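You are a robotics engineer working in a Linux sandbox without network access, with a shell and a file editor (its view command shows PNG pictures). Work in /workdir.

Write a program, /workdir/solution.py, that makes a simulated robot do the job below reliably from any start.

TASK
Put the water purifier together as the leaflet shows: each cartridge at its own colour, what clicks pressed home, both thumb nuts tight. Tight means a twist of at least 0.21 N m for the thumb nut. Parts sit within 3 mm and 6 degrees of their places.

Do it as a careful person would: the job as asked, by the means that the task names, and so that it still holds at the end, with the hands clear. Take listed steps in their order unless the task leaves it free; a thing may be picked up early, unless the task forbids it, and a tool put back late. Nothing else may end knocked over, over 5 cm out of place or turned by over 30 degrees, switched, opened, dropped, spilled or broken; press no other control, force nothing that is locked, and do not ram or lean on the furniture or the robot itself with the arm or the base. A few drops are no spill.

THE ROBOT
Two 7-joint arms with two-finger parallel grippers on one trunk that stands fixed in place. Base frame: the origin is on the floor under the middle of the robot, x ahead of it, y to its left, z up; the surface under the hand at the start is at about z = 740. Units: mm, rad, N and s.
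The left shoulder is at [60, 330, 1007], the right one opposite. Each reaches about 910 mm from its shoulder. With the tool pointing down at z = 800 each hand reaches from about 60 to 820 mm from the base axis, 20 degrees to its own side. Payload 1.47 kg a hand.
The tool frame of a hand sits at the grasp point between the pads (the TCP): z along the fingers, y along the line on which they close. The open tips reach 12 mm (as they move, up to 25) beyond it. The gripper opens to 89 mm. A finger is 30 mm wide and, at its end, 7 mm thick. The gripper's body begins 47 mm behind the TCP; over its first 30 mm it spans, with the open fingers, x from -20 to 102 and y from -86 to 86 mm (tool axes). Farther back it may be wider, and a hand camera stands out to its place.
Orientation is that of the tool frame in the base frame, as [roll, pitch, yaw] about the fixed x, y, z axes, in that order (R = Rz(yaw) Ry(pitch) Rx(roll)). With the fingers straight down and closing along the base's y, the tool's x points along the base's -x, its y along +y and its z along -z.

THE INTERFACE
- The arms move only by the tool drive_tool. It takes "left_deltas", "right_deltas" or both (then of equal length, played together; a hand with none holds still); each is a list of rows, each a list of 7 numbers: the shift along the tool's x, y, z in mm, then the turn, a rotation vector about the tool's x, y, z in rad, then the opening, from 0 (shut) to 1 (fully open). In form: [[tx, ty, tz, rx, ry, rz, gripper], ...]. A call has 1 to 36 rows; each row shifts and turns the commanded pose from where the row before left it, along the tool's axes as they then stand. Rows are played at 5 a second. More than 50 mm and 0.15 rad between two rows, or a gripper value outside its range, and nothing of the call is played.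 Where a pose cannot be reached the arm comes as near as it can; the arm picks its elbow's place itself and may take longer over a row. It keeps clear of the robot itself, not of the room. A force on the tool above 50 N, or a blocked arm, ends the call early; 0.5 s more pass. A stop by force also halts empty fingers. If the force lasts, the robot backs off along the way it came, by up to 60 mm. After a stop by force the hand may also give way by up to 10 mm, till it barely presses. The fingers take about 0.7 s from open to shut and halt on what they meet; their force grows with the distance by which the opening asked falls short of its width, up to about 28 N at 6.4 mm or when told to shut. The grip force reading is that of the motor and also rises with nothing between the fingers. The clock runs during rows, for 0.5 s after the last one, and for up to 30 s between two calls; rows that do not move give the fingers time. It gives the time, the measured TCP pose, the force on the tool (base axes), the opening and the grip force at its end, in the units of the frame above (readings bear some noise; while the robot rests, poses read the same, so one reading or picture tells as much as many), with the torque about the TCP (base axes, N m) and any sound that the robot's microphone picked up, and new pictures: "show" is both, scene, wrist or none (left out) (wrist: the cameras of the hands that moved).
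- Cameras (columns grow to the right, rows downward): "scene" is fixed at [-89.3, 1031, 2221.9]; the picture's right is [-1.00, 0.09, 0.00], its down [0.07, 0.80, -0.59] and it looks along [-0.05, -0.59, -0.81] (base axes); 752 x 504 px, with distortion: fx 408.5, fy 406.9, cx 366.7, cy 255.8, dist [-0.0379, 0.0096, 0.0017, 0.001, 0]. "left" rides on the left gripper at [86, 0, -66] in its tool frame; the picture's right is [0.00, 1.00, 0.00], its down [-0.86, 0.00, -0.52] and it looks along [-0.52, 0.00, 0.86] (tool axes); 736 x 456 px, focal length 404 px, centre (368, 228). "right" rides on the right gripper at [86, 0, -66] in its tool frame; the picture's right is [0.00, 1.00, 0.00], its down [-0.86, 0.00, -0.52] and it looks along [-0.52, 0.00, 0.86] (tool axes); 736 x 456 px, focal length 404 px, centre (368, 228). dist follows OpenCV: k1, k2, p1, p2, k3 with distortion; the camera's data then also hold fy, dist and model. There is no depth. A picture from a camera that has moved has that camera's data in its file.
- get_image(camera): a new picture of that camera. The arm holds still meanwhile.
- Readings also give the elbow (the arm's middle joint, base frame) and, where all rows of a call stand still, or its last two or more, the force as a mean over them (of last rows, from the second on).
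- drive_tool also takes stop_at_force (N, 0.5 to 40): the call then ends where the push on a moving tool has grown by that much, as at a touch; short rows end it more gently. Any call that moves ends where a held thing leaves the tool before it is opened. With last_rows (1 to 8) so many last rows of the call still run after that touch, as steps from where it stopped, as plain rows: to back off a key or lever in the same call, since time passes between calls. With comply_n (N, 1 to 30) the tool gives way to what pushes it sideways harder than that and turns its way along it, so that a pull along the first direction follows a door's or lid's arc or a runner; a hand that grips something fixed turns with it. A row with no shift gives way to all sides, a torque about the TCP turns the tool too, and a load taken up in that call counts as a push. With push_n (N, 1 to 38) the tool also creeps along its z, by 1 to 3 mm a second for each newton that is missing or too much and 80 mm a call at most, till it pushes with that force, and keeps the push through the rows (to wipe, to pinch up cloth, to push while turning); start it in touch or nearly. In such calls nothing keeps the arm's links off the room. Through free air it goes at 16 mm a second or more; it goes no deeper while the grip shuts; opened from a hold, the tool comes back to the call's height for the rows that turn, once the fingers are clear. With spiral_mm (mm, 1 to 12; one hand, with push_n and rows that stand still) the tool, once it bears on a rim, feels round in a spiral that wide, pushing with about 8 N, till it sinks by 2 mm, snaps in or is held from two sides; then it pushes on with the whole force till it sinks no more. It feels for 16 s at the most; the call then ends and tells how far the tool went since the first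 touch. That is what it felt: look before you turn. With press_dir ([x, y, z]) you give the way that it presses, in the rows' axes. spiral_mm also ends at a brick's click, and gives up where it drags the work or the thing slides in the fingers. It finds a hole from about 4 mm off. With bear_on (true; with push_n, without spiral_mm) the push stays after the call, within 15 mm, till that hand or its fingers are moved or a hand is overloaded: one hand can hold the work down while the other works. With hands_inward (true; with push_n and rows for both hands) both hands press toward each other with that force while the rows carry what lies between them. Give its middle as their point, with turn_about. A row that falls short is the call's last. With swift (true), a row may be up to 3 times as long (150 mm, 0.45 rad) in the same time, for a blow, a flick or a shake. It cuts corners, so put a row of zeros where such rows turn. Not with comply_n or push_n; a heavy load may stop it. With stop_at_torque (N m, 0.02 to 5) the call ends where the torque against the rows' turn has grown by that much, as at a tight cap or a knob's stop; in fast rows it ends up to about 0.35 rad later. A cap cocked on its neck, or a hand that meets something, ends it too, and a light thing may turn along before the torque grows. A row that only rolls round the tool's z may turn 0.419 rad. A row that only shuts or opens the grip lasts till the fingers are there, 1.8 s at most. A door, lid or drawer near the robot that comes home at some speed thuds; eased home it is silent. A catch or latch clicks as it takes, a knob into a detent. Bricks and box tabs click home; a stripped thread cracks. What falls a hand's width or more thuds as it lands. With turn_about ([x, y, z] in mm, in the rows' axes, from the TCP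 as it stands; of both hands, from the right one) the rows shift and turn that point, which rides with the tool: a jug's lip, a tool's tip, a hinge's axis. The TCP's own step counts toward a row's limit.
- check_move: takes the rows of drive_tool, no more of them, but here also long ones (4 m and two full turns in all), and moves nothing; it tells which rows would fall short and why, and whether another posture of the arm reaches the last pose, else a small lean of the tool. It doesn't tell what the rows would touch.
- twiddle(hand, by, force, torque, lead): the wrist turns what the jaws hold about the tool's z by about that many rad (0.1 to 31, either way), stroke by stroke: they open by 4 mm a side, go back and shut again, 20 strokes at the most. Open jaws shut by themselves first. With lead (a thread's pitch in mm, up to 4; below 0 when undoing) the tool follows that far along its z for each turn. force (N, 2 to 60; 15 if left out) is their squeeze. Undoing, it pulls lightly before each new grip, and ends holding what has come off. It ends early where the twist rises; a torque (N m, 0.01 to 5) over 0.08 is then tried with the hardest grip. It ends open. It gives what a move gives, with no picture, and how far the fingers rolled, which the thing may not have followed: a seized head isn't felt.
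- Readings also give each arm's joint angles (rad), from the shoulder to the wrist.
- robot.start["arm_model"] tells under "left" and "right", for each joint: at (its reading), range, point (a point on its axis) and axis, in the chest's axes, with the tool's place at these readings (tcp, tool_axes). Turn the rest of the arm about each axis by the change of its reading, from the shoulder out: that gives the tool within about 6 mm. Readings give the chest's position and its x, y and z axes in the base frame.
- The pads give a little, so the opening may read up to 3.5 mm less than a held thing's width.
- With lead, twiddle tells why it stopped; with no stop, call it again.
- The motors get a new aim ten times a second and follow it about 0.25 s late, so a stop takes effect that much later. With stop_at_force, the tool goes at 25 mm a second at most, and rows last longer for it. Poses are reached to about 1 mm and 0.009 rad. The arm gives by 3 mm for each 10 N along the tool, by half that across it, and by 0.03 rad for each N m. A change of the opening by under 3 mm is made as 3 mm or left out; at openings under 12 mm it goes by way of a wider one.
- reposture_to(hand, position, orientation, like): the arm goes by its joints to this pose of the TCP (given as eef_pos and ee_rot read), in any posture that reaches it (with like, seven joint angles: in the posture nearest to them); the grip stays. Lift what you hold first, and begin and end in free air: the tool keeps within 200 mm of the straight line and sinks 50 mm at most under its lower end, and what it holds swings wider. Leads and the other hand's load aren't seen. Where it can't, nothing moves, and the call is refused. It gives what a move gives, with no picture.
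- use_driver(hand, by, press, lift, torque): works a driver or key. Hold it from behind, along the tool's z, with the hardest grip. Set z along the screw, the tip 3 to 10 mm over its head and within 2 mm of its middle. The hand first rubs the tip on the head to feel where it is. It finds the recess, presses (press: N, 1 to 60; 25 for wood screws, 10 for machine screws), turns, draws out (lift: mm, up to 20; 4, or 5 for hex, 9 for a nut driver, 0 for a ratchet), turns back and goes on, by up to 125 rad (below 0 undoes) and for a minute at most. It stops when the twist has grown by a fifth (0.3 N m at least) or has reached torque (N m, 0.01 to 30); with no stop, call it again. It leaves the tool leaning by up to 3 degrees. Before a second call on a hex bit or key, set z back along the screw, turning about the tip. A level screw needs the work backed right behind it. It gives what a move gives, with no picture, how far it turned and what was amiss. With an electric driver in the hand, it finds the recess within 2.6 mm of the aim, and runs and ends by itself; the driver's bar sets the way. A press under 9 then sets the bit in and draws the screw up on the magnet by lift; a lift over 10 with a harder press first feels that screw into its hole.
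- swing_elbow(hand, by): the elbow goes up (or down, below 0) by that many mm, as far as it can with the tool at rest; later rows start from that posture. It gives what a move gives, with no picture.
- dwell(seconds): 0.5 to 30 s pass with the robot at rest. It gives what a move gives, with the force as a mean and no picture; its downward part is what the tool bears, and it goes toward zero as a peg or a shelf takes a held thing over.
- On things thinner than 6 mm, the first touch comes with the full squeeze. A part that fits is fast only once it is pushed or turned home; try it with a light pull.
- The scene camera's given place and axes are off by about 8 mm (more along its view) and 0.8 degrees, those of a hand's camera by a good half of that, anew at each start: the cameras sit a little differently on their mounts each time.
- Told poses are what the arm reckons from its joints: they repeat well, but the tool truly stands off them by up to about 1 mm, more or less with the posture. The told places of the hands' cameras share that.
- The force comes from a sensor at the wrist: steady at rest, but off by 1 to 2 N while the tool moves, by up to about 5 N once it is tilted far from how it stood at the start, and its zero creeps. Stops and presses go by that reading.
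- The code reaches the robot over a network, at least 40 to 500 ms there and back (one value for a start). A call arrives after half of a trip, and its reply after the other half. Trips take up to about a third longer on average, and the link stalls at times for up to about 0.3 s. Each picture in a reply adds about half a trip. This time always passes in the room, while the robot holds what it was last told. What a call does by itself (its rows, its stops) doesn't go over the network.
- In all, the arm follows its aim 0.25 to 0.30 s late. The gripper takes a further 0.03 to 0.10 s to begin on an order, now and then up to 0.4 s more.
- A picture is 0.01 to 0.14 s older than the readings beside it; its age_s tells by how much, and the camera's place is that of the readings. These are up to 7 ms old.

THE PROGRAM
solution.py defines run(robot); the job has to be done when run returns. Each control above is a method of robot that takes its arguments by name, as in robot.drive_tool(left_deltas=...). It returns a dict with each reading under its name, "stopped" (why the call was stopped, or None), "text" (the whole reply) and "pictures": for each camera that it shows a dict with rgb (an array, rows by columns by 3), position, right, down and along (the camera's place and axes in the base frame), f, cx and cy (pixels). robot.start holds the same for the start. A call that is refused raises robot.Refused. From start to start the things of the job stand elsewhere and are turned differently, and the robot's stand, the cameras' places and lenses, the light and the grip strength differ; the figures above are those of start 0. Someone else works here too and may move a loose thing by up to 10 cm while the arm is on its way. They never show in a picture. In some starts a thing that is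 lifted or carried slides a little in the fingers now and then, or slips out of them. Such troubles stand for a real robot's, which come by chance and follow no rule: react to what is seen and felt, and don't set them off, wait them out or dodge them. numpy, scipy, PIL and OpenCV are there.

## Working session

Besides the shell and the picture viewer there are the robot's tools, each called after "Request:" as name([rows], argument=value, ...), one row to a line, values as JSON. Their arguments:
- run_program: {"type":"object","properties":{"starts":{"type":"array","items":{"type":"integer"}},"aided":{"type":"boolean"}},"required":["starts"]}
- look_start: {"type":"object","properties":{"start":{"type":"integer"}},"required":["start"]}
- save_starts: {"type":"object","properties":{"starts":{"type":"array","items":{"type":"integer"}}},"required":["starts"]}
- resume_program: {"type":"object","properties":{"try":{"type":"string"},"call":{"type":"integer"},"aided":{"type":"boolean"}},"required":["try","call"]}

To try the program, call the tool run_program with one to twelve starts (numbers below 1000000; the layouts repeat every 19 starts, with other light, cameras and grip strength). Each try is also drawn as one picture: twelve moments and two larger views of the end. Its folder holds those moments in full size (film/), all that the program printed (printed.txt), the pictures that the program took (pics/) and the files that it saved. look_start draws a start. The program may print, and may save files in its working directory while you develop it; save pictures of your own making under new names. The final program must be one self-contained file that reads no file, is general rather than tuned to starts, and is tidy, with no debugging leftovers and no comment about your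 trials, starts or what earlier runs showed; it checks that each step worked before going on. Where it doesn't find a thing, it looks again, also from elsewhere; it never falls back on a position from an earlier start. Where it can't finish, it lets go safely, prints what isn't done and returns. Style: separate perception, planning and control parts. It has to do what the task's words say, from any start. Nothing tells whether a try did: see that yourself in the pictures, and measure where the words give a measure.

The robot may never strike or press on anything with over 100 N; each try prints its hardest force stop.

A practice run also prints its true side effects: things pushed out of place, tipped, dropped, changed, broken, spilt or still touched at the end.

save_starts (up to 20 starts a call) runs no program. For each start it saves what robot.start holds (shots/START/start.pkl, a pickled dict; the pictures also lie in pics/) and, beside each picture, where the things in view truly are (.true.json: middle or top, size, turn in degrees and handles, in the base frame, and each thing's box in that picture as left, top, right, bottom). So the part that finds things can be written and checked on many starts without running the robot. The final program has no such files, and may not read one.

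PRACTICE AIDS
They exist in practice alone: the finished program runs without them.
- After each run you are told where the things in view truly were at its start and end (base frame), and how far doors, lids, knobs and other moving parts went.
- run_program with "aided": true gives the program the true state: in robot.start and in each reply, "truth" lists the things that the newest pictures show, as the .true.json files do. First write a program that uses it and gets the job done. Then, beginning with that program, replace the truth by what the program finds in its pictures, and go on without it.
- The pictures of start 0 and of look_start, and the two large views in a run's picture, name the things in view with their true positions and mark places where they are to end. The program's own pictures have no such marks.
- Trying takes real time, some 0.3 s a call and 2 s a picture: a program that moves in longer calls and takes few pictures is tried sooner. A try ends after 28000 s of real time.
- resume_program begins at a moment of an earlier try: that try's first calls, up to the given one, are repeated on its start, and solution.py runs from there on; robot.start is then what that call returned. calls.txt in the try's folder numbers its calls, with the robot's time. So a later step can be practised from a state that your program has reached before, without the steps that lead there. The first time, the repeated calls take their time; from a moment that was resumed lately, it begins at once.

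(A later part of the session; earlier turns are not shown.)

View /workdir/v/a.png

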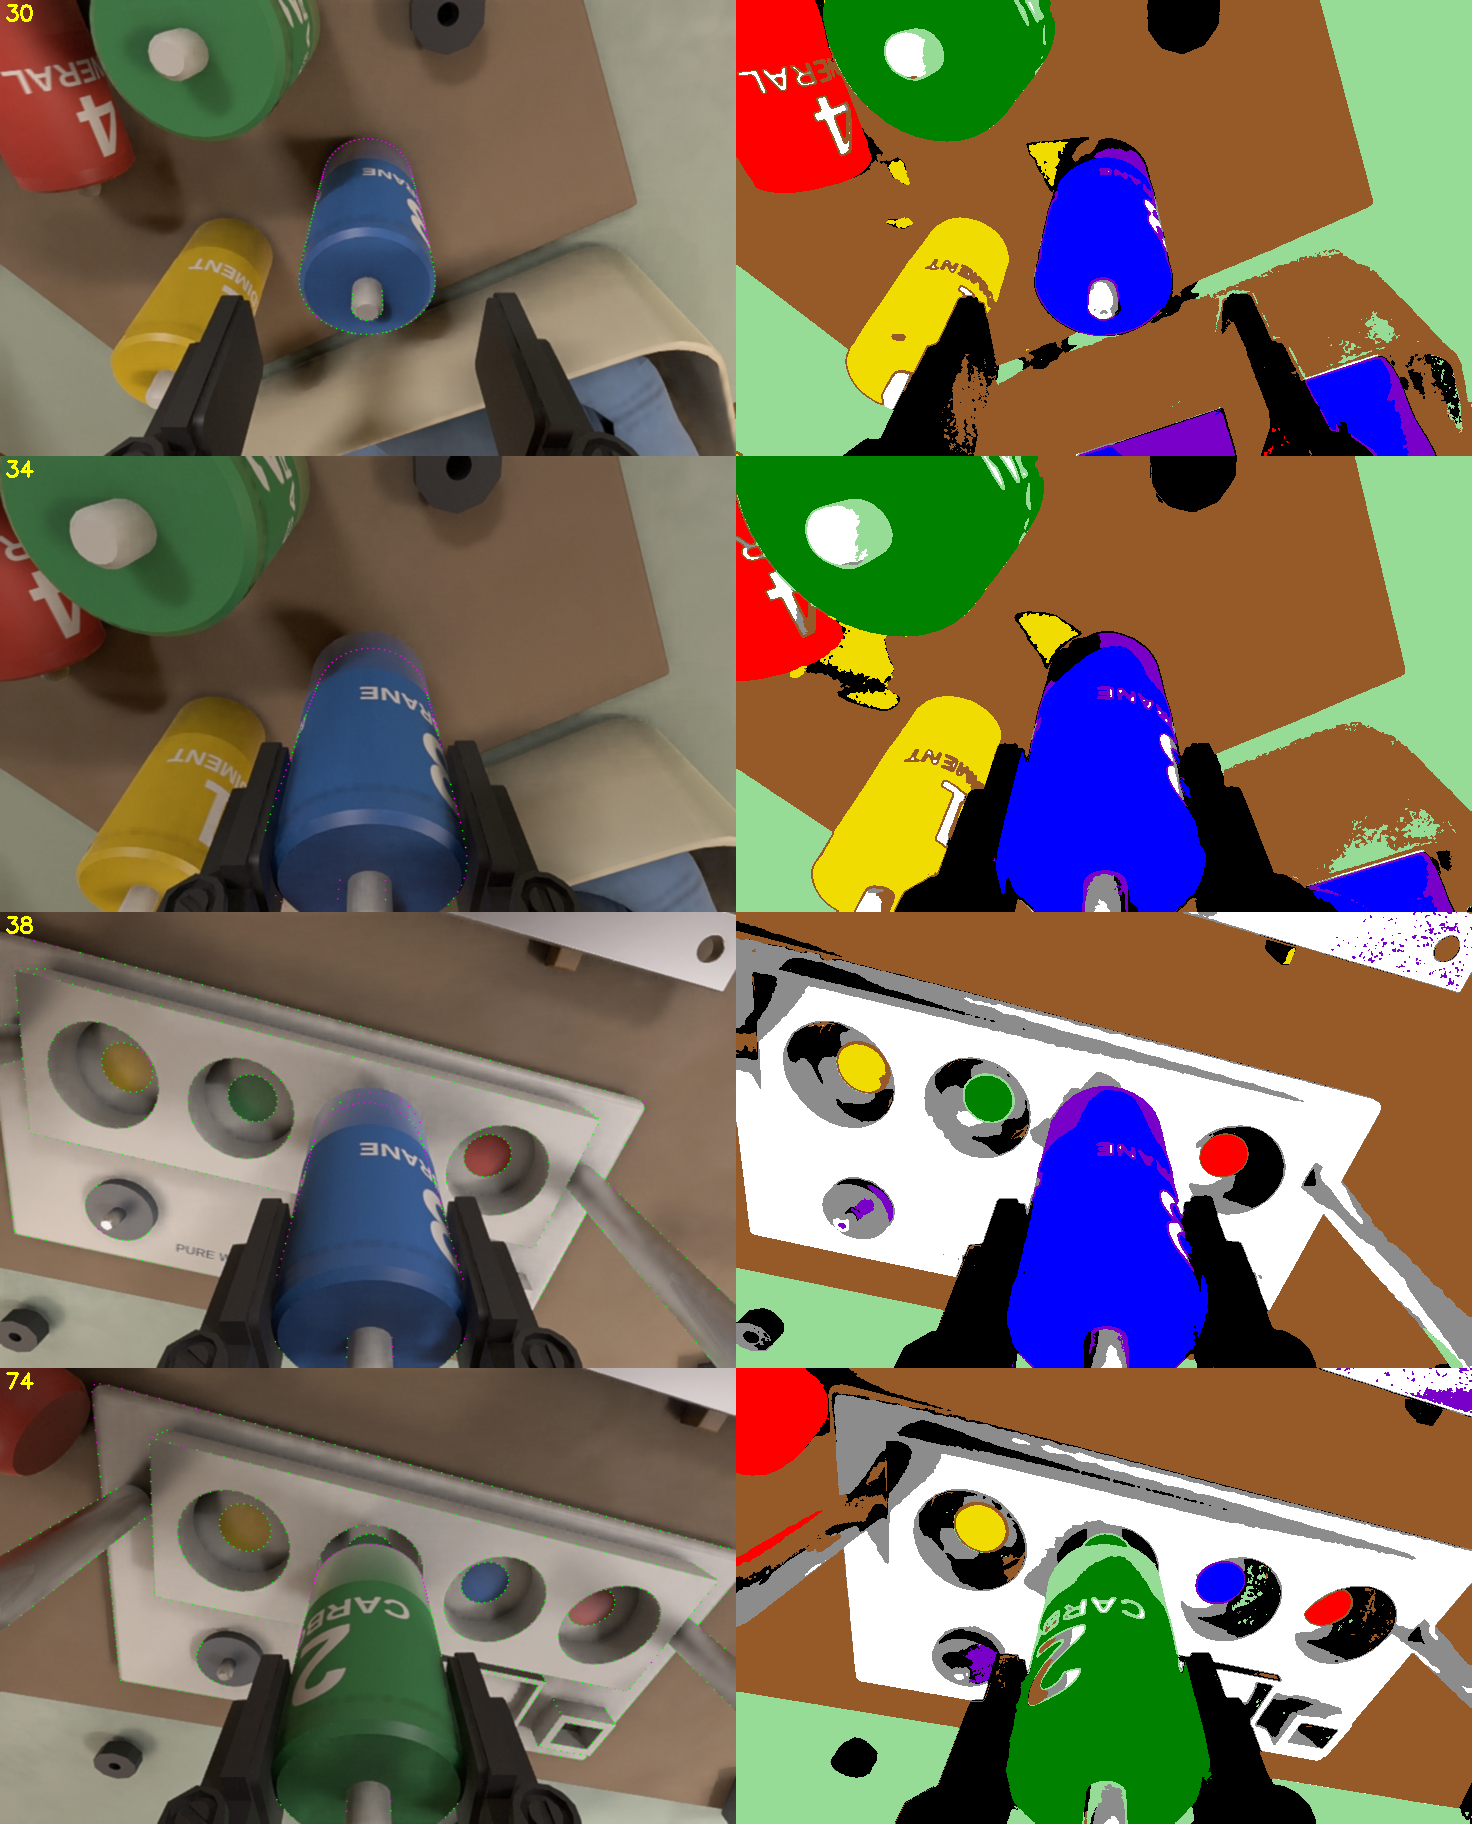

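```bash
cd /workdir && grep -o "stopped in row.*" runs/021_*/log.txt | sed 's/row [0-9]*/row N/' | sort | uniq -c | sort -rn | head -5; grep -n "REFUSED" -B4 runs/021_*/log.txt | cut -c1-260; grep -n "left the tool" -B12 runs/021_*/log.txt | cut -c1-220 | head -40; sed -n 28,34p runs/021_*/calls.txt | cut -c1-300; ls runs/021_*/ | grep -v pkl
```

```text
     22 stopped in row N (left hand): the force on the tool changed by as much as was asked; the commanded pose now lies on the row's line, as far along as the tool got"]
      2 stopped in row N (right hand): the force on the tool changed by as much as was asked; the commanded pose now lies on the row's line, as far along as the tool got"]
528-  #346 t660.5 drive {'right_': '1x[0.0, 0.0, 0.0, 0.0, 0.0, 0.0, 0.0]', 'show': 'wrist'} -> [621.8, -10.5, 846.7] F [0.3, 0.0, -1.2] Tz 0.03 w 45.6 q  []
529-     track blue cartridge agree 0.48 due 678 shift [-0.3  -0.41  1.34] turn [ 0.25  1.19 -0.24] at [634.61   9.4  825.95]
530-     route [[621.0, -10.0, 966.0], [642.0, 20.0, 951.0]] cpu 0.3
531-  #347 t662.7 drive {'right_': '4x[16.67, 14.15, -20.21, 0.0, 0.0, -0.0, 0.0]'} -> [620.2, -10.3, 966.4] F [0.3, 0.0, -1.0] Tz 0.02 w 45.6 q  []
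532:  #348 reposture_to REFUSED it found no way there; nothing moved
359-  #232 t465.3 drive {'left_d': '2x[0.17, -0.01, 12.45, -0.0, 0.0, 0.0, 0.73]'} -> [359.2, 97.0, 868.5] F [-0.2, 0.8, 0.4] Tz -0.02 w 64.3 q  []
360-  #233 t466.1 drive {'left_d': '1x[0.0, 0.0, 0.0, 0.0, 0.0, 0.0, 0.73]', 'show': 'wrist'} -> [359.2, 97.0, 868.4] F [-0.5, 0.4, 0.2] Tz -0.01 w 64.3 q  []
361-     track yellow cartridge agree 0.67 due 777 shift [-0.1  -1.12  0.46] turn [-2.17  0.16  0.04] at [360.48  99.25 790.58]
362-  #234 t467.1 drive {'left_d': '1x[-0.99, 1.84, 4.25, 0.04, 0.01, -0.0, 0.73]'} -> [360.0, 99.5, 865.0] F [-0.4, 0.7, 0.0] Tz -0.01 w 64.3 q  []
363-  #235 t470.1 drive {'left_d': '12x[0.01, -0.03, 3.81, 0.0, 0.0, -0.0, 0.73]', 'stop_a': 6} -> [360.4, 99.5, 818.9] F [-0.3, 0.4, 0.3] Tz -0.02 w 64.3 q  []
364-  #236 t471.9 drive {'left_d': '1x[0.0, 0.0, 0.0, 0.0, 0.0, 0.0, 0.0]'} -> [360.3, 99.6, 819.1] F [-0.7, 0.7, 0.4] Tz -0.01 w 46.0 q  []
365-  #237 t473.5 drive {'left_d': '5x[-0.03, -0.02, -5.0, 0.0, 0.0, 0.0, 0.0]', 'stop_a': 12} -> [360.5, 99.7, 843.8] F [-0.2, 1.0, -1.3] Tz -0.02 w 46.0 q  []
366-  #238 t474.3 drive {'left_d': '1x[0.0, 0.0, 0.0, 0.0, 0.0, 0.0, 0.0]', 'show': 'wrist'} -> [360.3, 99.5, 844.7] F [-0.2, 0.5, -1.2] Tz -0.01 w 46.0 q  []
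367-     track yellow cartridge agree 0.31 due 733 shift [-0.19  0.01 -1.53] turn [  0.89 -11.78   0.15] at [360.58  99.45 817.71]
368-Mishap: the yellow cartridge is not in the hand as it should be
369-  #239 t476.4 drive {'left_d': '5x[-0.03, -0.02, -5.0, 0.0, 0.0, 0.0, 0.0]', 'stop_a': 12} -> [359.9, 99.5, 869.5] F [-0.5, 0.6, -1.4] Tz -0.01 w 46.0 q  []
370-     route [[360.0, 99.0, 870.0], [380.0, -60.0, 844.0]] cpu 0.1
371:  #240 t478.8 repos {'positi': [379.96, -60.1, 843.72], 'like': [0.88, 0.27, -0.0, 2.07, 0.0, 0.8, 2.06]} -> [369.0, 73.0, 868.3] F [0.1, 0.5, 0.1] Tz 0.0 w 30.0 q [0.59, -0.08, 0.11, 2.44, 0.01, 0.78, -1.52] ['stopp
--
583-MOVE blue cartridge left goal cost 0.0+0.0+0.0 lean 0 0 from [380.47  59.38 790.45] to [646.61  34.9  761.2 ]
584-  #382 t725.0 drive {'left_d': '1x[0.0, 0.0, 0.0, 0.0, 0.0, 0.0, 0.73]'} -> [411.1, 22.7, 957.1] F [-0.1, 0.8, 0.4] Tz -0.01 w 64.8 q  []
585-     route [[411.0, 22.0, 956.0]] cpu 0.0
586-  #383 t726.9 drive {'left_d': '6x[-8.19, 0.19, 14.53, -0.0, -0.02, 0.01, 0.73]'} -> [380.9, 59.9, 869.2] F [-0.3, 0.4, 0.3] Tz 0.0 w 64.8 q  []
587-  #384 t727.7 drive {'left_d': '1x[0.0, 0.0, 0.0, 0.0, 0.0, 0.0, 0.73]', 'show': 'wrist'} -> [380.9, 59.7, 869.4] F [-0.4, 0.5, -0.1] Tz 0.0 w 64.8 q  []
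588-     track blue cartridge agree 0.68 due 779 shift [-0.72  0.43  0.25] turn [0.74 0.84 0.41] at [379.75  59.81 790.7 ]
589-  #385 t731.0 drive {'left_d': '13x[0.06, 0.04, 3.85, 0.0, -0.0, -0.0, 0.73]', 'stop_a': 6} -> [380.5, 59.3, 818.3] F [-0.2, 0.4, 0.0] Tz 0.0 w 64.8 q  []
590-  #386 t732.6 drive {'left_d': '1x[0.0, 0.0, 0.0, 0.0, 0.0, 0.0, 0.0]'} -> [380.5, 59.2, 818.6] F [-0.5, 0.3, 0.0] Tz 0.0 w 46.0 q  []
591-  #387 t734.2 drive {'left_d': '5x[-0.09, -0.03, -5.0, 0.0, 0.0, 0.0, 0.0]', 'stop_a': 12} -> [380.1, 59.6, 843.2] F [-0.5, 0.2, -1.6] Tz -0.01 w 46.0 q  []
592-  #388 t735.1 drive {'left_d': '1x[0.0, 0.0, 0.0, 0.0, 0.0, 0.0, 0.0]', 'show': 'wrist'} -> [380.1, 59.6, 843.7] F [-0.5, 0.4, -1.4] Tz -0.01 w 46.0 q  []
593-     track blue cartridge agree 0.55 due 428 shift [ 0.11  0.13 -0.24] turn [-0.28  1.47 -0.01] at [379.64  60.23 816.03]
594-     route [[380.0, 59.0, 843.0], [647.0, 34.0, 951.0]] cpu 0.1
595:  #389 t736.9 repos {'positi': [646.91, 34.15, 951.26], 'like': [0.48, 0.72, -0.01, 1.05, -0.01, 1.38, -0.83]} -> [476.1, 27.9, 885.4] F [0.8, 0.8, 1.0] Tz 0.0 w 0.0 q [0.65, 0.24, -0.02, 1.98, -0.01, 0.94, -0.39] ['
596:Mishap: stopped (left hand): the held thing left the tool; the commanded pose is now the measured one
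28 83.7 s reposture_to
29 86.5 s reposture_to
30 87.3 s drive_tool
31 90.6 s drive_tool
32 92.4 s drive_tool
33 94.0 s drive_tool
34 94.9 s drive_tool
calls.txt
film
film.png
log.txt
pics
printed.txt
solution.py
```

```bash
cd /workdir && ls && wc -l src/*.py && cat src/a_geometry.py src/b_kit.py
```

```text
__pycache__
ba0.py
ba1.npy
ba1.py
ba2.py
build.sh
c6.pkl
c6.py
cal.pkl
data
devlib.py
devtail.py
dv.py
fb.py
fs.py
kin.py
lg.sh
mk.sh
mont.py
o1.txt
o2.txt
p1.py
pics
pr.sh
prof
rect.py
runs
sc
shots
show.py
sol.py
solution.py
src
start0
survey_script.py
sv.py
t1.py
t2.py
t3.py
t4.py
t5.py
t6.py
t7.py
tab.py
tk.py
tri.py
v
  202 src/a_geometry.py
  173 src/b_kit.py
  236 src/c_sight.py
  413 src/d_scene.py
  444 src/e_plan.py
  546 src/f_control.py
 2014 total
"""Puts the water purifier together.

The file has five parts: geometry, the kit's shapes, perception, planning and control.
Units are mm, rad, N and s. A pose is a 4 x 4 matrix in the robot's base frame.
"""
import functools
import itertools

import cv2
import numpy as np
from scipy.ndimage import distance_transform_edt, map_coordinates
from scipy.spatial import ConvexHull
from scipy.spatial.transform import Rotation

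# ======================================================================================
# Geometry
# ======================================================================================

EX, EY, EZ = np.eye(3)
SIDES = ("left", "right")
norm = np.linalg.norm
rad = np.radians


def unit(v):
    return v / (norm(v, axis=-1, keepdims=True) + 1e-12)


def turn(vector):
    return Rotation.from_rotvec(vector).as_matrix()


def turn_vector(rotation):
    return Rotation.from_matrix(rotation).as_rotvec()


def frame(position=(0, 0, 0), rotation=np.eye(3)):
    """A pose, or a stack of poses."""
    position, rotation = np.asarray(position, float), np.asarray(rotation, float)
    pose = np.zeros(np.broadcast_shapes(position.shape[:-1], rotation.shape[:-2]) + (4, 4))
    pose[..., :3, :3], pose[..., :3, 3], pose[..., 3, 3] = rotation, position, 1
    return pose


def spin(vector):
    return frame(rotation=turn(vector))


def inverse(pose):
    back = np.swapaxes(pose[..., :3, :3], -1, -2)
    return frame(-(back @ pose[..., :3, 3:])[..., 0], back)


def place(pose, points):
    """Points given in the frame of a pose (or of each of a stack), in the outer frame."""
    if np.ndim(points) == 1:
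        return pose[..., :3, :3] @ points + pose[..., :3, 3]
    return points @ np.swapaxes(pose[..., :3, :3], -1, -2) + pose[..., None, :3, 3]


def shifted(pose, shift):
    return frame(pose[..., :3, 3] + shift, pose[..., :3, :3])


def turned(pose, vector, about):
    """The pose turned about a point, both given in the outer frame."""
    return frame(about) @ spin(vector) @ frame(-np.asarray(about)) @ pose


def shortest_turn(start, end):
    """The rotation vector that takes one direction to another."""
    axis = np.cross(start, end)
    if norm(axis) < 1e-9:
        axis = np.cross(start, [0.3, 0.5, 0.8])
    return unit(axis) * np.arccos(np.clip(start @ end, -1, 1))


def heading(pose):
    return np.arctan2(pose[1, 0], pose[0, 0])


def backed(tool, distance):
    """A tool's pose drawn back along its fingers."""
    return tool @ frame(-distance * EZ)


def gap(a, b):
    """Distance and angle between two poses."""
    return norm(a[:3, 3] - b[:3, 3]), norm(turn_vector(a[:3, :3].T @ b[:3, :3]))


def between(a, b, step, angle_step):
    """Evenly spaced poses on the straight way from a to b, without a."""
    distance, angle = gap(a, b)
    count = int(max(1, np.ceil(distance / step), np.ceil(angle / angle_step)))
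    share = np.arange(1, count + 1)[:, None] / count
    vector = turn_vector(a[:3, :3].T @ b[:3, :3])
    return frame(a[:3, 3] + share * (b[:3, 3] - a[:3, 3]), a[:3, :3] @ turn(share * vector))


def box(x, y, z):
    return np.array(list(itertools.product(x, y, z)), float)


def ring(radius, z, centre=(0, 0), count=32):
    angle = np.arange(count) * 2 * np.pi / count
    return np.c_[centre[0] + radius * np.cos(angle), centre[1] + radius * np.sin(angle),
                 np.full(count, z)]


def lathe(profile, centre=(0, 0), count=32):
    return np.vstack([ring(radius, z, centre, count) for radius, z in profile])


def rectangle(x, y, z):
    return box(x, y, [z])[[0, 1, 3, 2]]


class Solid:
    """A convex body, perhaps with convex hollows. `shows` says which of its edges can be
    matched in a picture: "all", "outline", "flanks" (its rounded sides alone) or "none"."""

    def __init__(self, points, paint=-1, shows="all", hollows=()):
        hull = ConvexHull(points)
        self.paint, self.shows, self.hollows = paint, shows, [Solid(h) for h in hollows]
        self.corners = points[hull.vertices]
        self.planes = np.unique(hull.equations.round(5) + 0.0, axis=0)
        self.centre = (points.min(0) + points.max(0)) / 2
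        self.radius = norm(points - self.centre, axis=1).max()
        normals = hull.equations[:, :3]
        self.edges = [(points[corner[k - 1]], points[corner[k - 2]], normals[face], normals[other])
                      for face, corner in enumerate(hull.simplices)
                      for k, other in enumerate(hull.neighbors[face])
                      if other > face and normals[face] @ normals[other] < 0.99995]

    def distance(self, points):
        """How far points are outside at least; below zero inside. Hollows count as filled."""
        return (points @ self.planes[:, :3].T + self.planes[:, 3]).max(-1)

    def span(self, starts, eye, grow):
        """Where the lines from the starts to the eye enter and leave, as shares of the way."""
        height = starts @ self.planes[:, :3].T + self.planes[:, 3] - grow
        rise = (eye - starts) @ self.planes[:, :3].T
        share = -height / np.where(abs(rise) < 1e-9, 1e-9, rise)
        return (np.where(rise <= -1e-9, share, 0).max(1).clip(0, None),
                np.where(rise > -1e-9, share, 1).min(1).clip(None, 1))

    def hides(self, points, eye, grow):
        hidden = np.zeros(len(points), bool)
        way = unit(points - eye)
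        near = norm(np.cross(self.centre - eye, way), axis=1) < self.radius + abs(grow) * 2
        if near.any():
            enter, leave = self.span(points[near], eye, grow)
            hit = enter < leave
            for hollow in self.hollows:
                first, last = hollow.span(points[near], eye, -grow)
                hit &= (first > enter) | (last < leave)
            hidden[near] = hit
        return hidden


class Shape:
    """Solids and flat marks (a closed line and its normal), with sample points on all edges.
    Small features, which tell one end or side from the other, get a greater weight."""

    def __init__(self, solids, marks=(), spacing=3.0):
        self.solids = solids
        self.corners = np.vstack([solid.corners for solid in solids])
        self.centre = (self.corners.min(0) + self.corners.max(0)) / 2
        self.half = self.corners.max(0) - self.centre
        self.radius = norm(self.corners - self.centre, axis=1).max()
        edges = []
        for solid in solids:
            for a, b, n1, n2 in solid.edges:
                sharp = n1 @ n2 < 0.85
                if solid.shows != "none" and not (sharp and solid.shows == "flanks"):
                    edges.append((a, b, n1, n2, sharp and solid.shows == "all", solid.paint,
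                                  solid.radius < 9 and solid.shows == "outline"))
        for line, normal in marks:
            small = np.ptp(line, axis=0).max() < 12
            edges += [(a, b, normal, normal, True, -1, small) for a, b in zip(line, np.roll(line, 1, 0))]
        rows = []
        for a, b, n1, n2, crease, paint, small in edges:
            count = int(np.ceil(norm(b - a) / spacing))
            rows += [np.r_[a + (b - a) * (k + 0.5) / count, unit(b - a), n1, n2, crease, paint,
                           norm(b - a) / count * (3 if small else 1)] for k in range(count)]
        rows = np.reshape(rows, (-1, 15))
        self.points, self.tangents, self.normals1, self.normals2 = np.split(rows[:, :12], 4, 1)
        self.crease, self.paint = rows[:, 12] > 0, rows[:, 13].astype(int)
        self.length = rows[:, 14]

    def distance(self, points):
        return np.min([solid.distance(points) for solid in self.solids], 0)

    def hides(self, pose, points, eye, grow):
        back = inverse(pose)
        points, eye = place(back, points), place(back, eye)
        hidden = np.zeros(len(points), bool)
        near = norm(np.cross(self.centre - eye, unit(points - eye)), axis=1) < self.radius + 4
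        if near.any():
            hidden[near] = np.any([s.hides(points[near], eye, grow) for s in self.solids], 0)
        return hidden


# ======================================================================================
# The kit's shapes. A part's frame has its origin under its foot, and z up as it is fitted.
# ======================================================================================

BOARD, TABLE, WHITE, GREY, BLACK, SLATE, YELLOW, GREEN, BLUE, RED, TEAL, SHINY = range(12)
CARTRIDGE_PAINTS = {YELLOW: "yellow", GREEN: "green", BLUE: "blue", RED: "red"}
TABLE_TOP = 740.0
BOARD_THICKNESS = 9.0

SOCKET_YS = (90.0, 30.0, -30.0, -90.0)
LINK_YS = (60.0, -60.0)
POST_YS = (140.0, -140.0)
STEM_XY, TRAY_XY, SPOUT_XY = (-80.0, 90.0), (-80.0, -45.0), (-80.0, -120.0)
PLATE_TOP, BLOCK_TOP, POST_TOP, STUD_TOP = 12.0, 30.0, 122.5, 147.0


def around(centre, half):
    return centre - half, centre + half


def rounded_box(x, y, z, edge):
    """A box with its upper edges taken off."""
    inset = np.array([edge, -edge])
    return np.vstack([box(x, y, (z[0], z[1] - edge)), box(x + inset, y + inset, [z[1]])])


def base_shape():
    sockets = [lathe([(23.6, 10), (23.6, 36)], (0, y), 16) for y in SOCKET_YS]
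    solids = [Solid(rounded_box((-117.6, 44.6), (-154.5, 154.5), (2, PLATE_TOP), 2), WHITE, "outline"),
              Solid(box((-36, 36), (-124, 124), (PLATE_TOP, BLOCK_TOP)), hollows=sockets),
              Solid(lathe([(18, PLATE_TOP), (18, 18)], STEM_XY), SLATE, "outline"),
              Solid(lathe([(3.8, 18), (3.8, 27.5)], STEM_XY, 16), shows="none")]
    marks = []
    for (x, y), (dx, dy), wall, top in ((TRAY_XY, (27.6, 38.6), 3.2, 19), (SPOUT_XY, (9.5, 12.6), 5.3, 26)):
        solids.append(Solid(box(around(x, dx + wall), around(y, dy + wall), (PLATE_TOP, top)),
                            hollows=[box(around(x, dx), around(y, dy), (10, top + 5))]))
        marks.append((rectangle(around(x, dx), around(y, dy), top), EZ))
    for y in POST_YS:
        solids += [Solid(lathe([(8, PLATE_TOP), (8, POST_TOP)], (0, y), 16), shows="flanks"),
                   Solid(lathe([(3.9, POST_TOP), (3.9, STUD_TOP - 0.4)], (0, y), 16), shows="outline")]
    for y in SOCKET_YS:
        marks += [(ring(23.6, BLOCK_TOP, (0, y)), EZ), (ring(11.9, PLATE_TOP + 0.2, (0, y), 24), EZ),
                  (box([-36], around(y, 18), (13.7, 29))[[0, 1, 3, 2]], -EX)]
    return Shape(solids, marks, spacing=5.0)


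def cartridge_shape(paint):
    body = lathe([(20.3, 0), (23, 2.7), (23.3, 28), (23.3, 80), (23, 87.5), (20.3, 90.2)])
    nipple = lathe([(4.9, 90.2), (4.9, 99.3), (3.4, 100.8)], count=16)
    return Shape([Solid(body, paint, "outline"), Solid(nipple, WHITE, "outline")])


def link_shape():
    return Shape([Solid(rounded_box((-11.8, 11.8), (-42.7, 42.7), (0, 20), 1.5), SLATE, "outline")],
                 [(ring(5.3, 0, (0, y), 16), -EZ) for y in (30, -30)])


def bar_shape():
    x, y, faces = (-13.1, 13.1), (-153.9, 153.9), ((0, -EZ), (6, EZ))
    return Shape([Solid(box(x, y, (0, 6)), SHINY, "none")],
                 [(rectangle(x, y, z), up) for z, up in faces]
                 + [(ring(4.7, z, (0, post), 16), up) for post in POST_YS for z, up in faces], spacing=5.0)


def nut_shape():
    return Shape([Solid(lathe([(14.9, 3.8), (14.9, 14.9)], count=10), BLACK, "outline"),
                  Solid(lathe([(9.3, 0), (9.3, 3.8)], count=20), BLACK, "outline")],
                 [(ring(4, 14.9, count=16), EZ), (ring(4, 0, count=16), -EZ)], spacing=2.0)


def knob_shape():
    return Shape([Solid(lathe([(15.7, 0), (15.7, 19.6), (13.3, 22)]), TEAL, "outline")],
                 [(ring(4.2, 0, count=16), -EZ)])


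def grid_shape():
    ribs = [(rectangle((-22.7, 22.7), around(7.72 * k, 1.85), 20.5), EZ) for k in range(-4, 5)]
    return Shape([Solid(box((-26.4, 26.4), (-37.4, 37.4), (0, 18.3)), SLATE)], ribs)


def spout_shape():
    top, reach, first, second = 101.5, 70.5, 21.0, 15.0
    arc = np.linspace(0, np.pi / 2, 5)
    line = [(0, 40.5, 0),
            *[(first * (1 - np.cos(a)), top - first * (1 - np.sin(a)), a) for a in arc],
            *[(reach - second * (1 - np.sin(a)), top - second * (1 - np.cos(a)), a + np.pi / 2) for a in arc],
            (reach, 75.5, np.pi)]
    rings = [place(frame((0, y, z), turn(-a * EX)), ring(4.6, 0, count=16)) for y, z, a in line]
    return Shape([Solid(box((-9, 9), (-11.8, 11.8), (0, 14)), SLATE, "none"),
                  Solid(box((-9, 9), (-11.8, 11.8), (14, 40.5)), SLATE),
                  *[Solid(np.vstack(pair), SHINY, "flanks") for pair in zip(rings, rings[1:])]])


def finger_tip(width):
    """How far the fingers reach beyond the grasp point at an opening."""
    return -30.04 + np.sqrt(55.0 ** 2 - (width / 2 - 8.95) ** 2)


def finger_boxes(width):
    """Pad, back and knuckle of both fingers, as ranges along the tool's axes."""
    half, tip = width / 2, finger_tip(width)
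    one = [(15.5, (half, half + 7), (tip - 40, tip)),
           (8.5, (half + 7, half + 14.5), (tip - 48, tip - 7)),
           (14, (half + 2, half + 16), (-50, tip - 40))]
    return [((-x, x), np.multiply(y, sign), z) for x, y, z in one for sign in (1, -1)]


class Kind:
    """A sort of part. `rests` lists the axes of its frame that point up when it lies still,
    the usual one first. `turns` is how many turns about its z leave it the same (0: any)."""

    def __init__(self, name, shape, paint, rests, turns):
        self.name, self.shape, self.paint, self.turns = name, shape, paint, turns
        self.rests = np.array(rests, float)
        chance = np.random.default_rng(0)
        cloud = chance.uniform(shape.corners.min(0), shape.corners.max(0), (20000, 3))
        depth = np.min([s.distance(cloud) for s in shape.solids if s.paint in (paint, SLATE)], 0)
        self.probes = spread(cloud[depth < -1.2], 48)
        self.middle = shape.solids[0].centre
        self.skin = spread(np.vstack([shape.corners, shape.points]), 70)
        cloud = chance.uniform(shape.corners.min(0) - 10, shape.corners.max(0) + 10, (20000, 3))
        self.shell = spread(cloud[abs(shape.distance(cloud) - 8) < 1], 40)
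        slope = [shape.distance(self.shell + axis) - shape.distance(self.shell - axis) for axis in np.eye(3)]
        self.shell_normals = unit(np.transpose(slope))


def spread(points, count):
    """A choice of points that lie far apart."""
    chosen, distance = [], np.full(len(points), np.inf)
    for _ in range(count):
        chosen.append(points[distance.argmax()])
        distance = np.minimum(distance, norm(points - chosen[-1], axis=1))
    return np.array(chosen)


BASE = Kind("base", base_shape(), WHITE, [EZ], 1)
CARTRIDGES = {paint: Kind(name + " cartridge", cartridge_shape(paint), paint, [EZ, EX], 0)
              for paint, name in CARTRIDGE_PAINTS.items()}
LINK = Kind("link", link_shape(), SLATE, [EZ, -EZ, EX, EY], 2)
BAR = Kind("bar", bar_shape(), SHINY, [EZ], 2)
NUT = Kind("thumb nut", nut_shape(), BLACK, [EZ, -EZ, EX], 0)
KNOB = Kind("knob", knob_shape(), TEAL, [EZ, -EZ, EX], 0)
GRID = Kind("grid", grid_shape(), SLATE, [EZ, -EZ, EX], 2)
SPOUT = Kind("spout", spout_shape(), SHINY, [EZ, EX], 1)

BOARD_SHAPE = Shape([Solid(box((-170, 170), (-410, 410), (-BOARD_THICKNESS, 0)), BOARD, "outline")],
                    spacing=12.0)
SPOUT_HOLDER = Shape([Solid(box((-14.5, 14.5), (-17.5, 17.5), (0, 14)), shows="none")])
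BAR_BLOCKS = Shape([Solid(box((-18, 18), around(y, 7), (-12, 0)), shows="none") for y in (-75, 75)])


class Slot:
    """A place on the base for a part. The part meets its rim `lead` mm above home and is
    pushed in with `force`. Some slots guide their part in, some click, some have a thread."""

    def __init__(self, kind, position, lead, force, guides=False, clicks=False, thread=0.0):
        self.kind, self.home, self.lead, self.force = kind, frame(position), lead, force
        self.guides, self.clicks, self.thread = guides, clicks, thread
        self.part, self.pressed, self.tight = None, False, False


def leaflet(socket_paints):
    """The steps of the leaflet in their order, each a list of slots."""
    return [[Slot(CARTRIDGES[paint], (0, y, PLATE_TOP), 18, 28, guides=True, clicks=True)
             for paint, y in zip(socket_paints, SOCKET_YS)],
            [Slot(LINK, (0, y, 102), 11, 28, clicks=True) for y in LINK_YS],
            [Slot(BAR, (0, 0, POST_TOP), STUD_TOP - POST_TOP, 6)],
            [Slot(NUT, (0, y, 128), STUD_TOP - 128, 4, thread=7) for y in POST_YS],
            [Slot(KNOB, (*STEM_XY, 18), 12, 28, guides=True, clicks=True),
             Slot(GRID, (*TRAY_XY, PLATE_TOP), 7, 20)],
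            [Slot(SPOUT, (*SPOUT_XY, PLATE_TOP), 14, 28, clicks=True)]]
```

```bash
cd /workdir && cat src/c_sight.py
```

```text
# ======================================================================================
# Perception
# ======================================================================================

# Typical log(red / green) and log(blue / green) of each paint, with the base as white.
TINTS = [(WHITE, 0.0, 0.0), (BOARD, 0.17, -0.2), (BOARD, 0.25, -0.35), (TABLE, -0.08, -0.085),
         (SLATE, -0.06, 0.09), (YELLOW, 0.17, -0.85), (GREEN, -0.4, -0.35), (BLUE, -0.35, 0.35),
         (RED, 0.7, -0.1), (TEAL, -0.55, -0.02)]
TINT_GRID = np.stack(np.meshgrid(*[np.arange(-200, 200) / 100] * 2, indexing="ij"), -1)
TINT_TABLE = np.array([t[0] for t in TINTS], np.uint8)[
    np.argmin([norm(TINT_GRID - t[1:], axis=2) for t in TINTS], 0)]

# How well a pixel's class (column) suits a surface's paint (row), given shade and gloss.
SUITS = np.eye(12, dtype=np.float32)
SUITS[WHITE, [GREY, BLACK]] = 0.8, 0.4
SUITS[BLACK, [GREY, SLATE]] = 0.5, 0.2
SUITS[SLATE, [GREY, BLACK]] = 0.6, 0.7
SUITS[SHINY, WHITE:] = 1


def classify(image, white):
    """The paint that each pixel shows."""
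    level = np.log((cv2.GaussianBlur(image.astype(np.float32), (0, 0), 0.8) + 3) / np.float32(white + 3))
    index = ((level[..., ::2] - level[..., 1:2]) * 100 + 200.5).clip(0, 399).astype(int)
    paints, light = TINT_TABLE[index[..., 0], index[..., 1]], level[..., 1]
    paints[(paints == WHITE) & (light < -0.45)] = GREY
    paints[(paints == GREY) & (light < -0.85)] = BLACK
    paints[(paints <= SLATE) & (light < np.where(paints == BOARD, -1.9, -1.4))] = BLACK
    return paints


def glitter(image):
    """From 0 to 1: how restless the brightness is round each pixel, as on polished metal."""
    level = np.log(image[..., 1].astype(np.float32) + 10)
    detail = abs(level - cv2.GaussianBlur(level, (0, 0), 3))
    return (cv2.GaussianBlur(detail, (0, 0), 2) * 15 - 0.2).clip(0, 1)


class Eye:
    """What is learnt about a hand's camera: how it sits on its mount, and its white."""

    def __init__(self):
        self.mount = np.zeros(6)
        self.white = np.array([190.0, 190.0, 190.0])


class View:
    """One picture of a hand's camera, with the hand's pose and opening."""

    def __init__(self, picture, eye, tool, width):
        self.eye, self.tool, self.width = eye, tool, width
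        self.image = cv2.GaussianBlur(np.ascontiguousarray(picture["rgb"], np.uint8), (0, 0), 0.6)
        axes = np.stack([picture["right"], picture["down"], picture["along"]], 1)
        self.told = frame(picture["position"], Rotation.from_matrix(axes).as_matrix())
        self.focal, self.middle = picture["f"], np.array([picture["cx"], picture["cy"]], float)
        self.size = np.array(self.image.shape[1::-1])
        self.drift = np.zeros(6)
        self.fingers = Shape([Solid(box(*b), shows="none") for b in finger_boxes(width)])
        self.paints = classify(self.image, eye.white)

    @property
    def pose(self):
        offset = self.eye.mount + self.drift
        return self.told @ frame(offset[:3], turn(offset[3:]))

    def project(self, points, margin=0):
        """Pixels of points, and which of them lie in the picture."""
        pose = self.pose
        x, y, z = (pose[:3, :3].T @ (points - pose[:3, 3]).reshape(-1, 3).T).reshape(3, *points.shape[:-1])
        scale = self.focal / np.maximum(z, 1)
        x, y = self.middle[0] + x * scale, self.middle[1] + y * scale
        right, bottom = self.size - 1 - margin
        return np.stack([x, y], -1), (z > 15) & (x >= margin) & (x <= right) & (y >= margin) & (y <= bottom)

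    def at_height(self, pixels, z):
        """Where the rays through pixels meet a level."""
        pose = self.pose
        rays = np.c_[(pixels - self.middle) / self.focal, np.ones(len(pixels))] @ pose[:3, :3].T
        return pose[:3, 3] + rays * ((z - pose[2, 3]) / np.minimum(rays[:, 2], -1e-3))[:, None]

    def cover(self, bodies, margin):
        """Which pixels are taken up by the fingers or by shapes at given poses."""
        mask = np.zeros(self.image.shape[:2], np.uint8)
        back = inverse(self.pose)
        for shape, pose in [*bodies, (self.fingers, self.tool)]:
            for solid in shape.solids:
                corners = place(pose, solid.corners)
                corners = corners[place(back, corners)[:, 2] > 10]
                if len(corners) > 2:
                    outline = cv2.convexHull(np.rint(self.project(corners)[0]).astype(np.int32))
                    cv2.fillConvexPoly(mask, outline, 1)
        return cv2.dilate(mask, np.ones((2 * margin + 1,) * 2, np.uint8)) > 0

    def read(self, picture, pixels):
        x, y = ((pixels[..., k] + 0.5).clip(0, self.size[k] - 1).astype(np.int32) for k in (0, 1))
        return picture.reshape(-1, *picture.shape[2:]).take(y * self.size[0] + x, 0)


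class Match:
    """The edges of a shape at a pose, matched with those of a picture within `reach` px."""

    def __init__(self, view, shape, pose, others, reach):
        camera = view.pose
        eye = camera[:3, 3]
        sight = place(inverse(pose), eye) - shape.points
        front1, front2 = (sight * shape.normals1).sum(1), (sight * shape.normals2).sum(1)
        outline = (front1 > 0) != (front2 > 0)
        crease = shape.crease & (np.minimum(front1, front2) > 0.12 * norm(sight, axis=1))
        pixels, inside = view.project(place(pose, shape.points), 4)
        index = np.flatnonzero((outline | crease) & inside)
        points = place(pose, shape.points[index])
        outward = unit(shape.normals1 + shape.normals2)[index] @ pose[:3, :3].T
        clear = ~shape.hides(pose, points + 0.4 * outward, eye, -0.1)
        for other, at in [*others, (view.fingers, view.tool)]:
            clear &= ~other.hides(at, points + 3 * unit(eye - points), eye, 1.0)
        index, self.points, outward = index[clear], points[clear], outward[clear]
        self.index, self.pixels, self.outline = index, pixels[index], outline[index]

        local = place(inverse(camera), self.points)
        plane = np.cross(local, shape.tangents[index] @ (camera[:3, :3].T @ pose[:3, :3]).T)
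        plane *= np.where((plane * (outward @ camera[:3, :3])).sum(1) < 0, -1, 1)[:, None]
        plane /= norm(plane[:, :2], axis=1, keepdims=True) + 1e-9
        self.normals = plane[:, :2]
        self.slopes = plane @ camera[:3, :3].T * view.focal / local[:, 2:]
        slant = norm(np.cross(unit(self.points - eye), shape.tangents[index] @ pose[:3, :3].T), axis=1)
        self.length = shape.length[index] * slant * view.focal / local[:, 2]
        self.paint, self.tolerance = shape.paint[index], (0.6 * view.focal / local[:, 2]).clip(1.3, 2.5)
        self.offsets, self.trust = self._search(view, reach)

    def _search(self, view, reach):
        if not len(self.points):
            return np.zeros(0), np.zeros(0)
        step = 0.5 if reach < 5 else 1.0
        lag, count = int(1 / step), int(reach / step)
        along = np.arange(-count - 4 * lag, count + 4 * lag + 1) * step
        line = (self.pixels[:, None] + along[:, None] * self.normals[:, None]).astype(np.float32)
        aside = (self.normals[:, None, ::-1] * [1, -1]).astype(np.float32)
        profile = sum(cv2.remap(view.image, line + k * aside, None, cv2.INTER_LINEAR,
                                borderMode=cv2.BORDER_REPLICATE).astype(np.float32)
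                      for k in (-1, 0, 1)) / 3
        worn = SUITS[self.paint[:, None], view.read(view.paints, line)].cumsum(1) / (3 * lag)
        spots = np.arange(4 * lag, len(along) - 4 * lag)
        steep = [norm(profile[:, spots + k + 1] - profile[:, spots + k - 1], axis=2) / (2 * step)
                 for k in (-1, 0, 1)]
        inner = worn[:, spots - lag] - worn[:, spots - 4 * lag]
        outer = worn[:, spots + 4 * lag - 1] - worn[:, spots + lag - 1]
        fitting = np.where(self.outline[:, None], inner - outer, np.minimum(inner, outer))
        least = np.select([self.paint < 0, self.paint == SHINY], [1.0, 0.6], 0.03)
        fitting = fitting.clip(least[:, None], 1)
        trust = fitting * (steep[1] / 8).clip(0, 1) * (steep[1] >= np.maximum(steep[0], steep[2]))
        merit = trust * steep[1] ** 0.3 * np.exp(-(along[spots] / reach) ** 2)
        best = np.arange(len(line)), merit.argmax(1)
        before, peak, after = (s[best] for s in steep)
        nudge = 0.5 * (before - after) / np.minimum(before - 2 * peak + after, -1e-3)
        return along[spots][best[1]] + step * nudge.clip(-0.5, 0.5), trust[best]

    def agreement(self):
        """Length of the edges that are found in place, and of all that should show (px)."""
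        found = (abs(self.offsets) < self.tolerance) * (self.trust * 2).clip(0, 1)
        return np.array([found @ self.length, self.length.sum()])


class Guess:
    """A shape's pose to be adjusted to views, with how far it may stray along given axes."""

    def __init__(self, shape, pose, views, others, slack, axes=np.eye(3)):
        self.shape, self.pose, self.views, self.others = shape, pose.copy(), views, others
        self.anchor = pose.copy()
        self.stiffness = np.kron(np.eye(2), axes.T) / np.array(slack, float)[:, None]

    @property
    def centre(self):
        return place(self.pose, self.shape.centre)

    def strayed(self):
        return np.r_[self.centre - place(self.anchor, self.shape.centre),
                     turn_vector(self.pose[:3, :3] @ self.anchor[:3, :3].T)]

    def matches(self, reach):
        return [Match(view, self.shape, self.pose, self.others, reach) for view in self.views]

    def weigh(self):
        """Notes the share of its edges that are found, and the evidence that they give."""
        found, due = sum((m.agreement() for m in self.matches(3)), np.zeros(2))
        self.agreement, self.evidence, self.due = found / (due + 10), found - 0.7 * (due - found), due
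        return self


DRIFT_SLACK = np.array([0.4, 0.4, 0.4, 0.002, 0.002, 0.002])
MOUNT_SLACK = np.array([3, 3, 6, 0.012, 0.012, 0.012])


def adjust(guesses, reaches, drifting=(), eyes=()):
    """Moves the guesses onto the edges in their views (robust Gauss-Newton). The drift of
    the views in `drifting` and the mounts of `eyes` are estimated along with them."""
    column = {item: slice(6 * k, 6 * k + 6) for k, item in enumerate([*guesses, *drifting, *eyes])}
    size = 6 * len(column)
    for reach in reaches:
        prior, pull = np.zeros((size, size)), np.zeros(size)
        for item, where in column.items():
            if item in guesses:
                stiffness, strayed = item.stiffness, item.strayed()
            elif item in eyes:
                stiffness, strayed = np.diag(1 / MOUNT_SLACK), item.mount
            else:
                stiffness, strayed = np.diag(1 / DRIFT_SLACK), item.drift
            prior[where, where] = stiffness.T @ stiffness
            pull[where] = -prior[where, where] @ strayed
        rows, offsets, weights = [np.zeros((0, size))], [[]], [[]]
        for guess in guesses:
            for view, match in zip(guess.views, guess.matches(reach)):
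                block, camera = np.zeros((len(match.points), size)), view.pose
                block[:, column[guess]] = np.c_[match.slopes,
                                                np.cross(match.points - guess.centre, match.slopes)]
                lever = np.cross(match.points - camera[:3, 3], match.slopes)
                for item in (view, view.eye):
                    if item in column:
                        block[:, column[item]] = -np.c_[match.slopes @ camera[:3, :3],
                                                        lever @ camera[:3, :3]]
                rows.append(block)
                offsets.append(match.offsets)
                weights.append(match.trust * np.minimum(match.length, 8) / 6)
        rows, offsets, weights = np.vstack(rows), np.concatenate(offsets), np.concatenate(weights)
        change = np.zeros(size)
        for scale in np.array([0.6, 0.4, 0.25, 0.2, 0.2]) * reach:
            weighted = rows.T * (weights / (1 + ((offsets - rows @ change) / scale) ** 2))
            change = np.linalg.solve(weighted @ rows + prior, weighted @ offsets + pull)
        for item, where in column.items():
            if item in guesses:
                item.pose = shifted(turned(item.pose, change[where][3:], item.centre), change[where][:3])
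            elif item in eyes:
                item.mount = item.mount + change[where]
            else:
                item.drift = item.drift + change[where]
```

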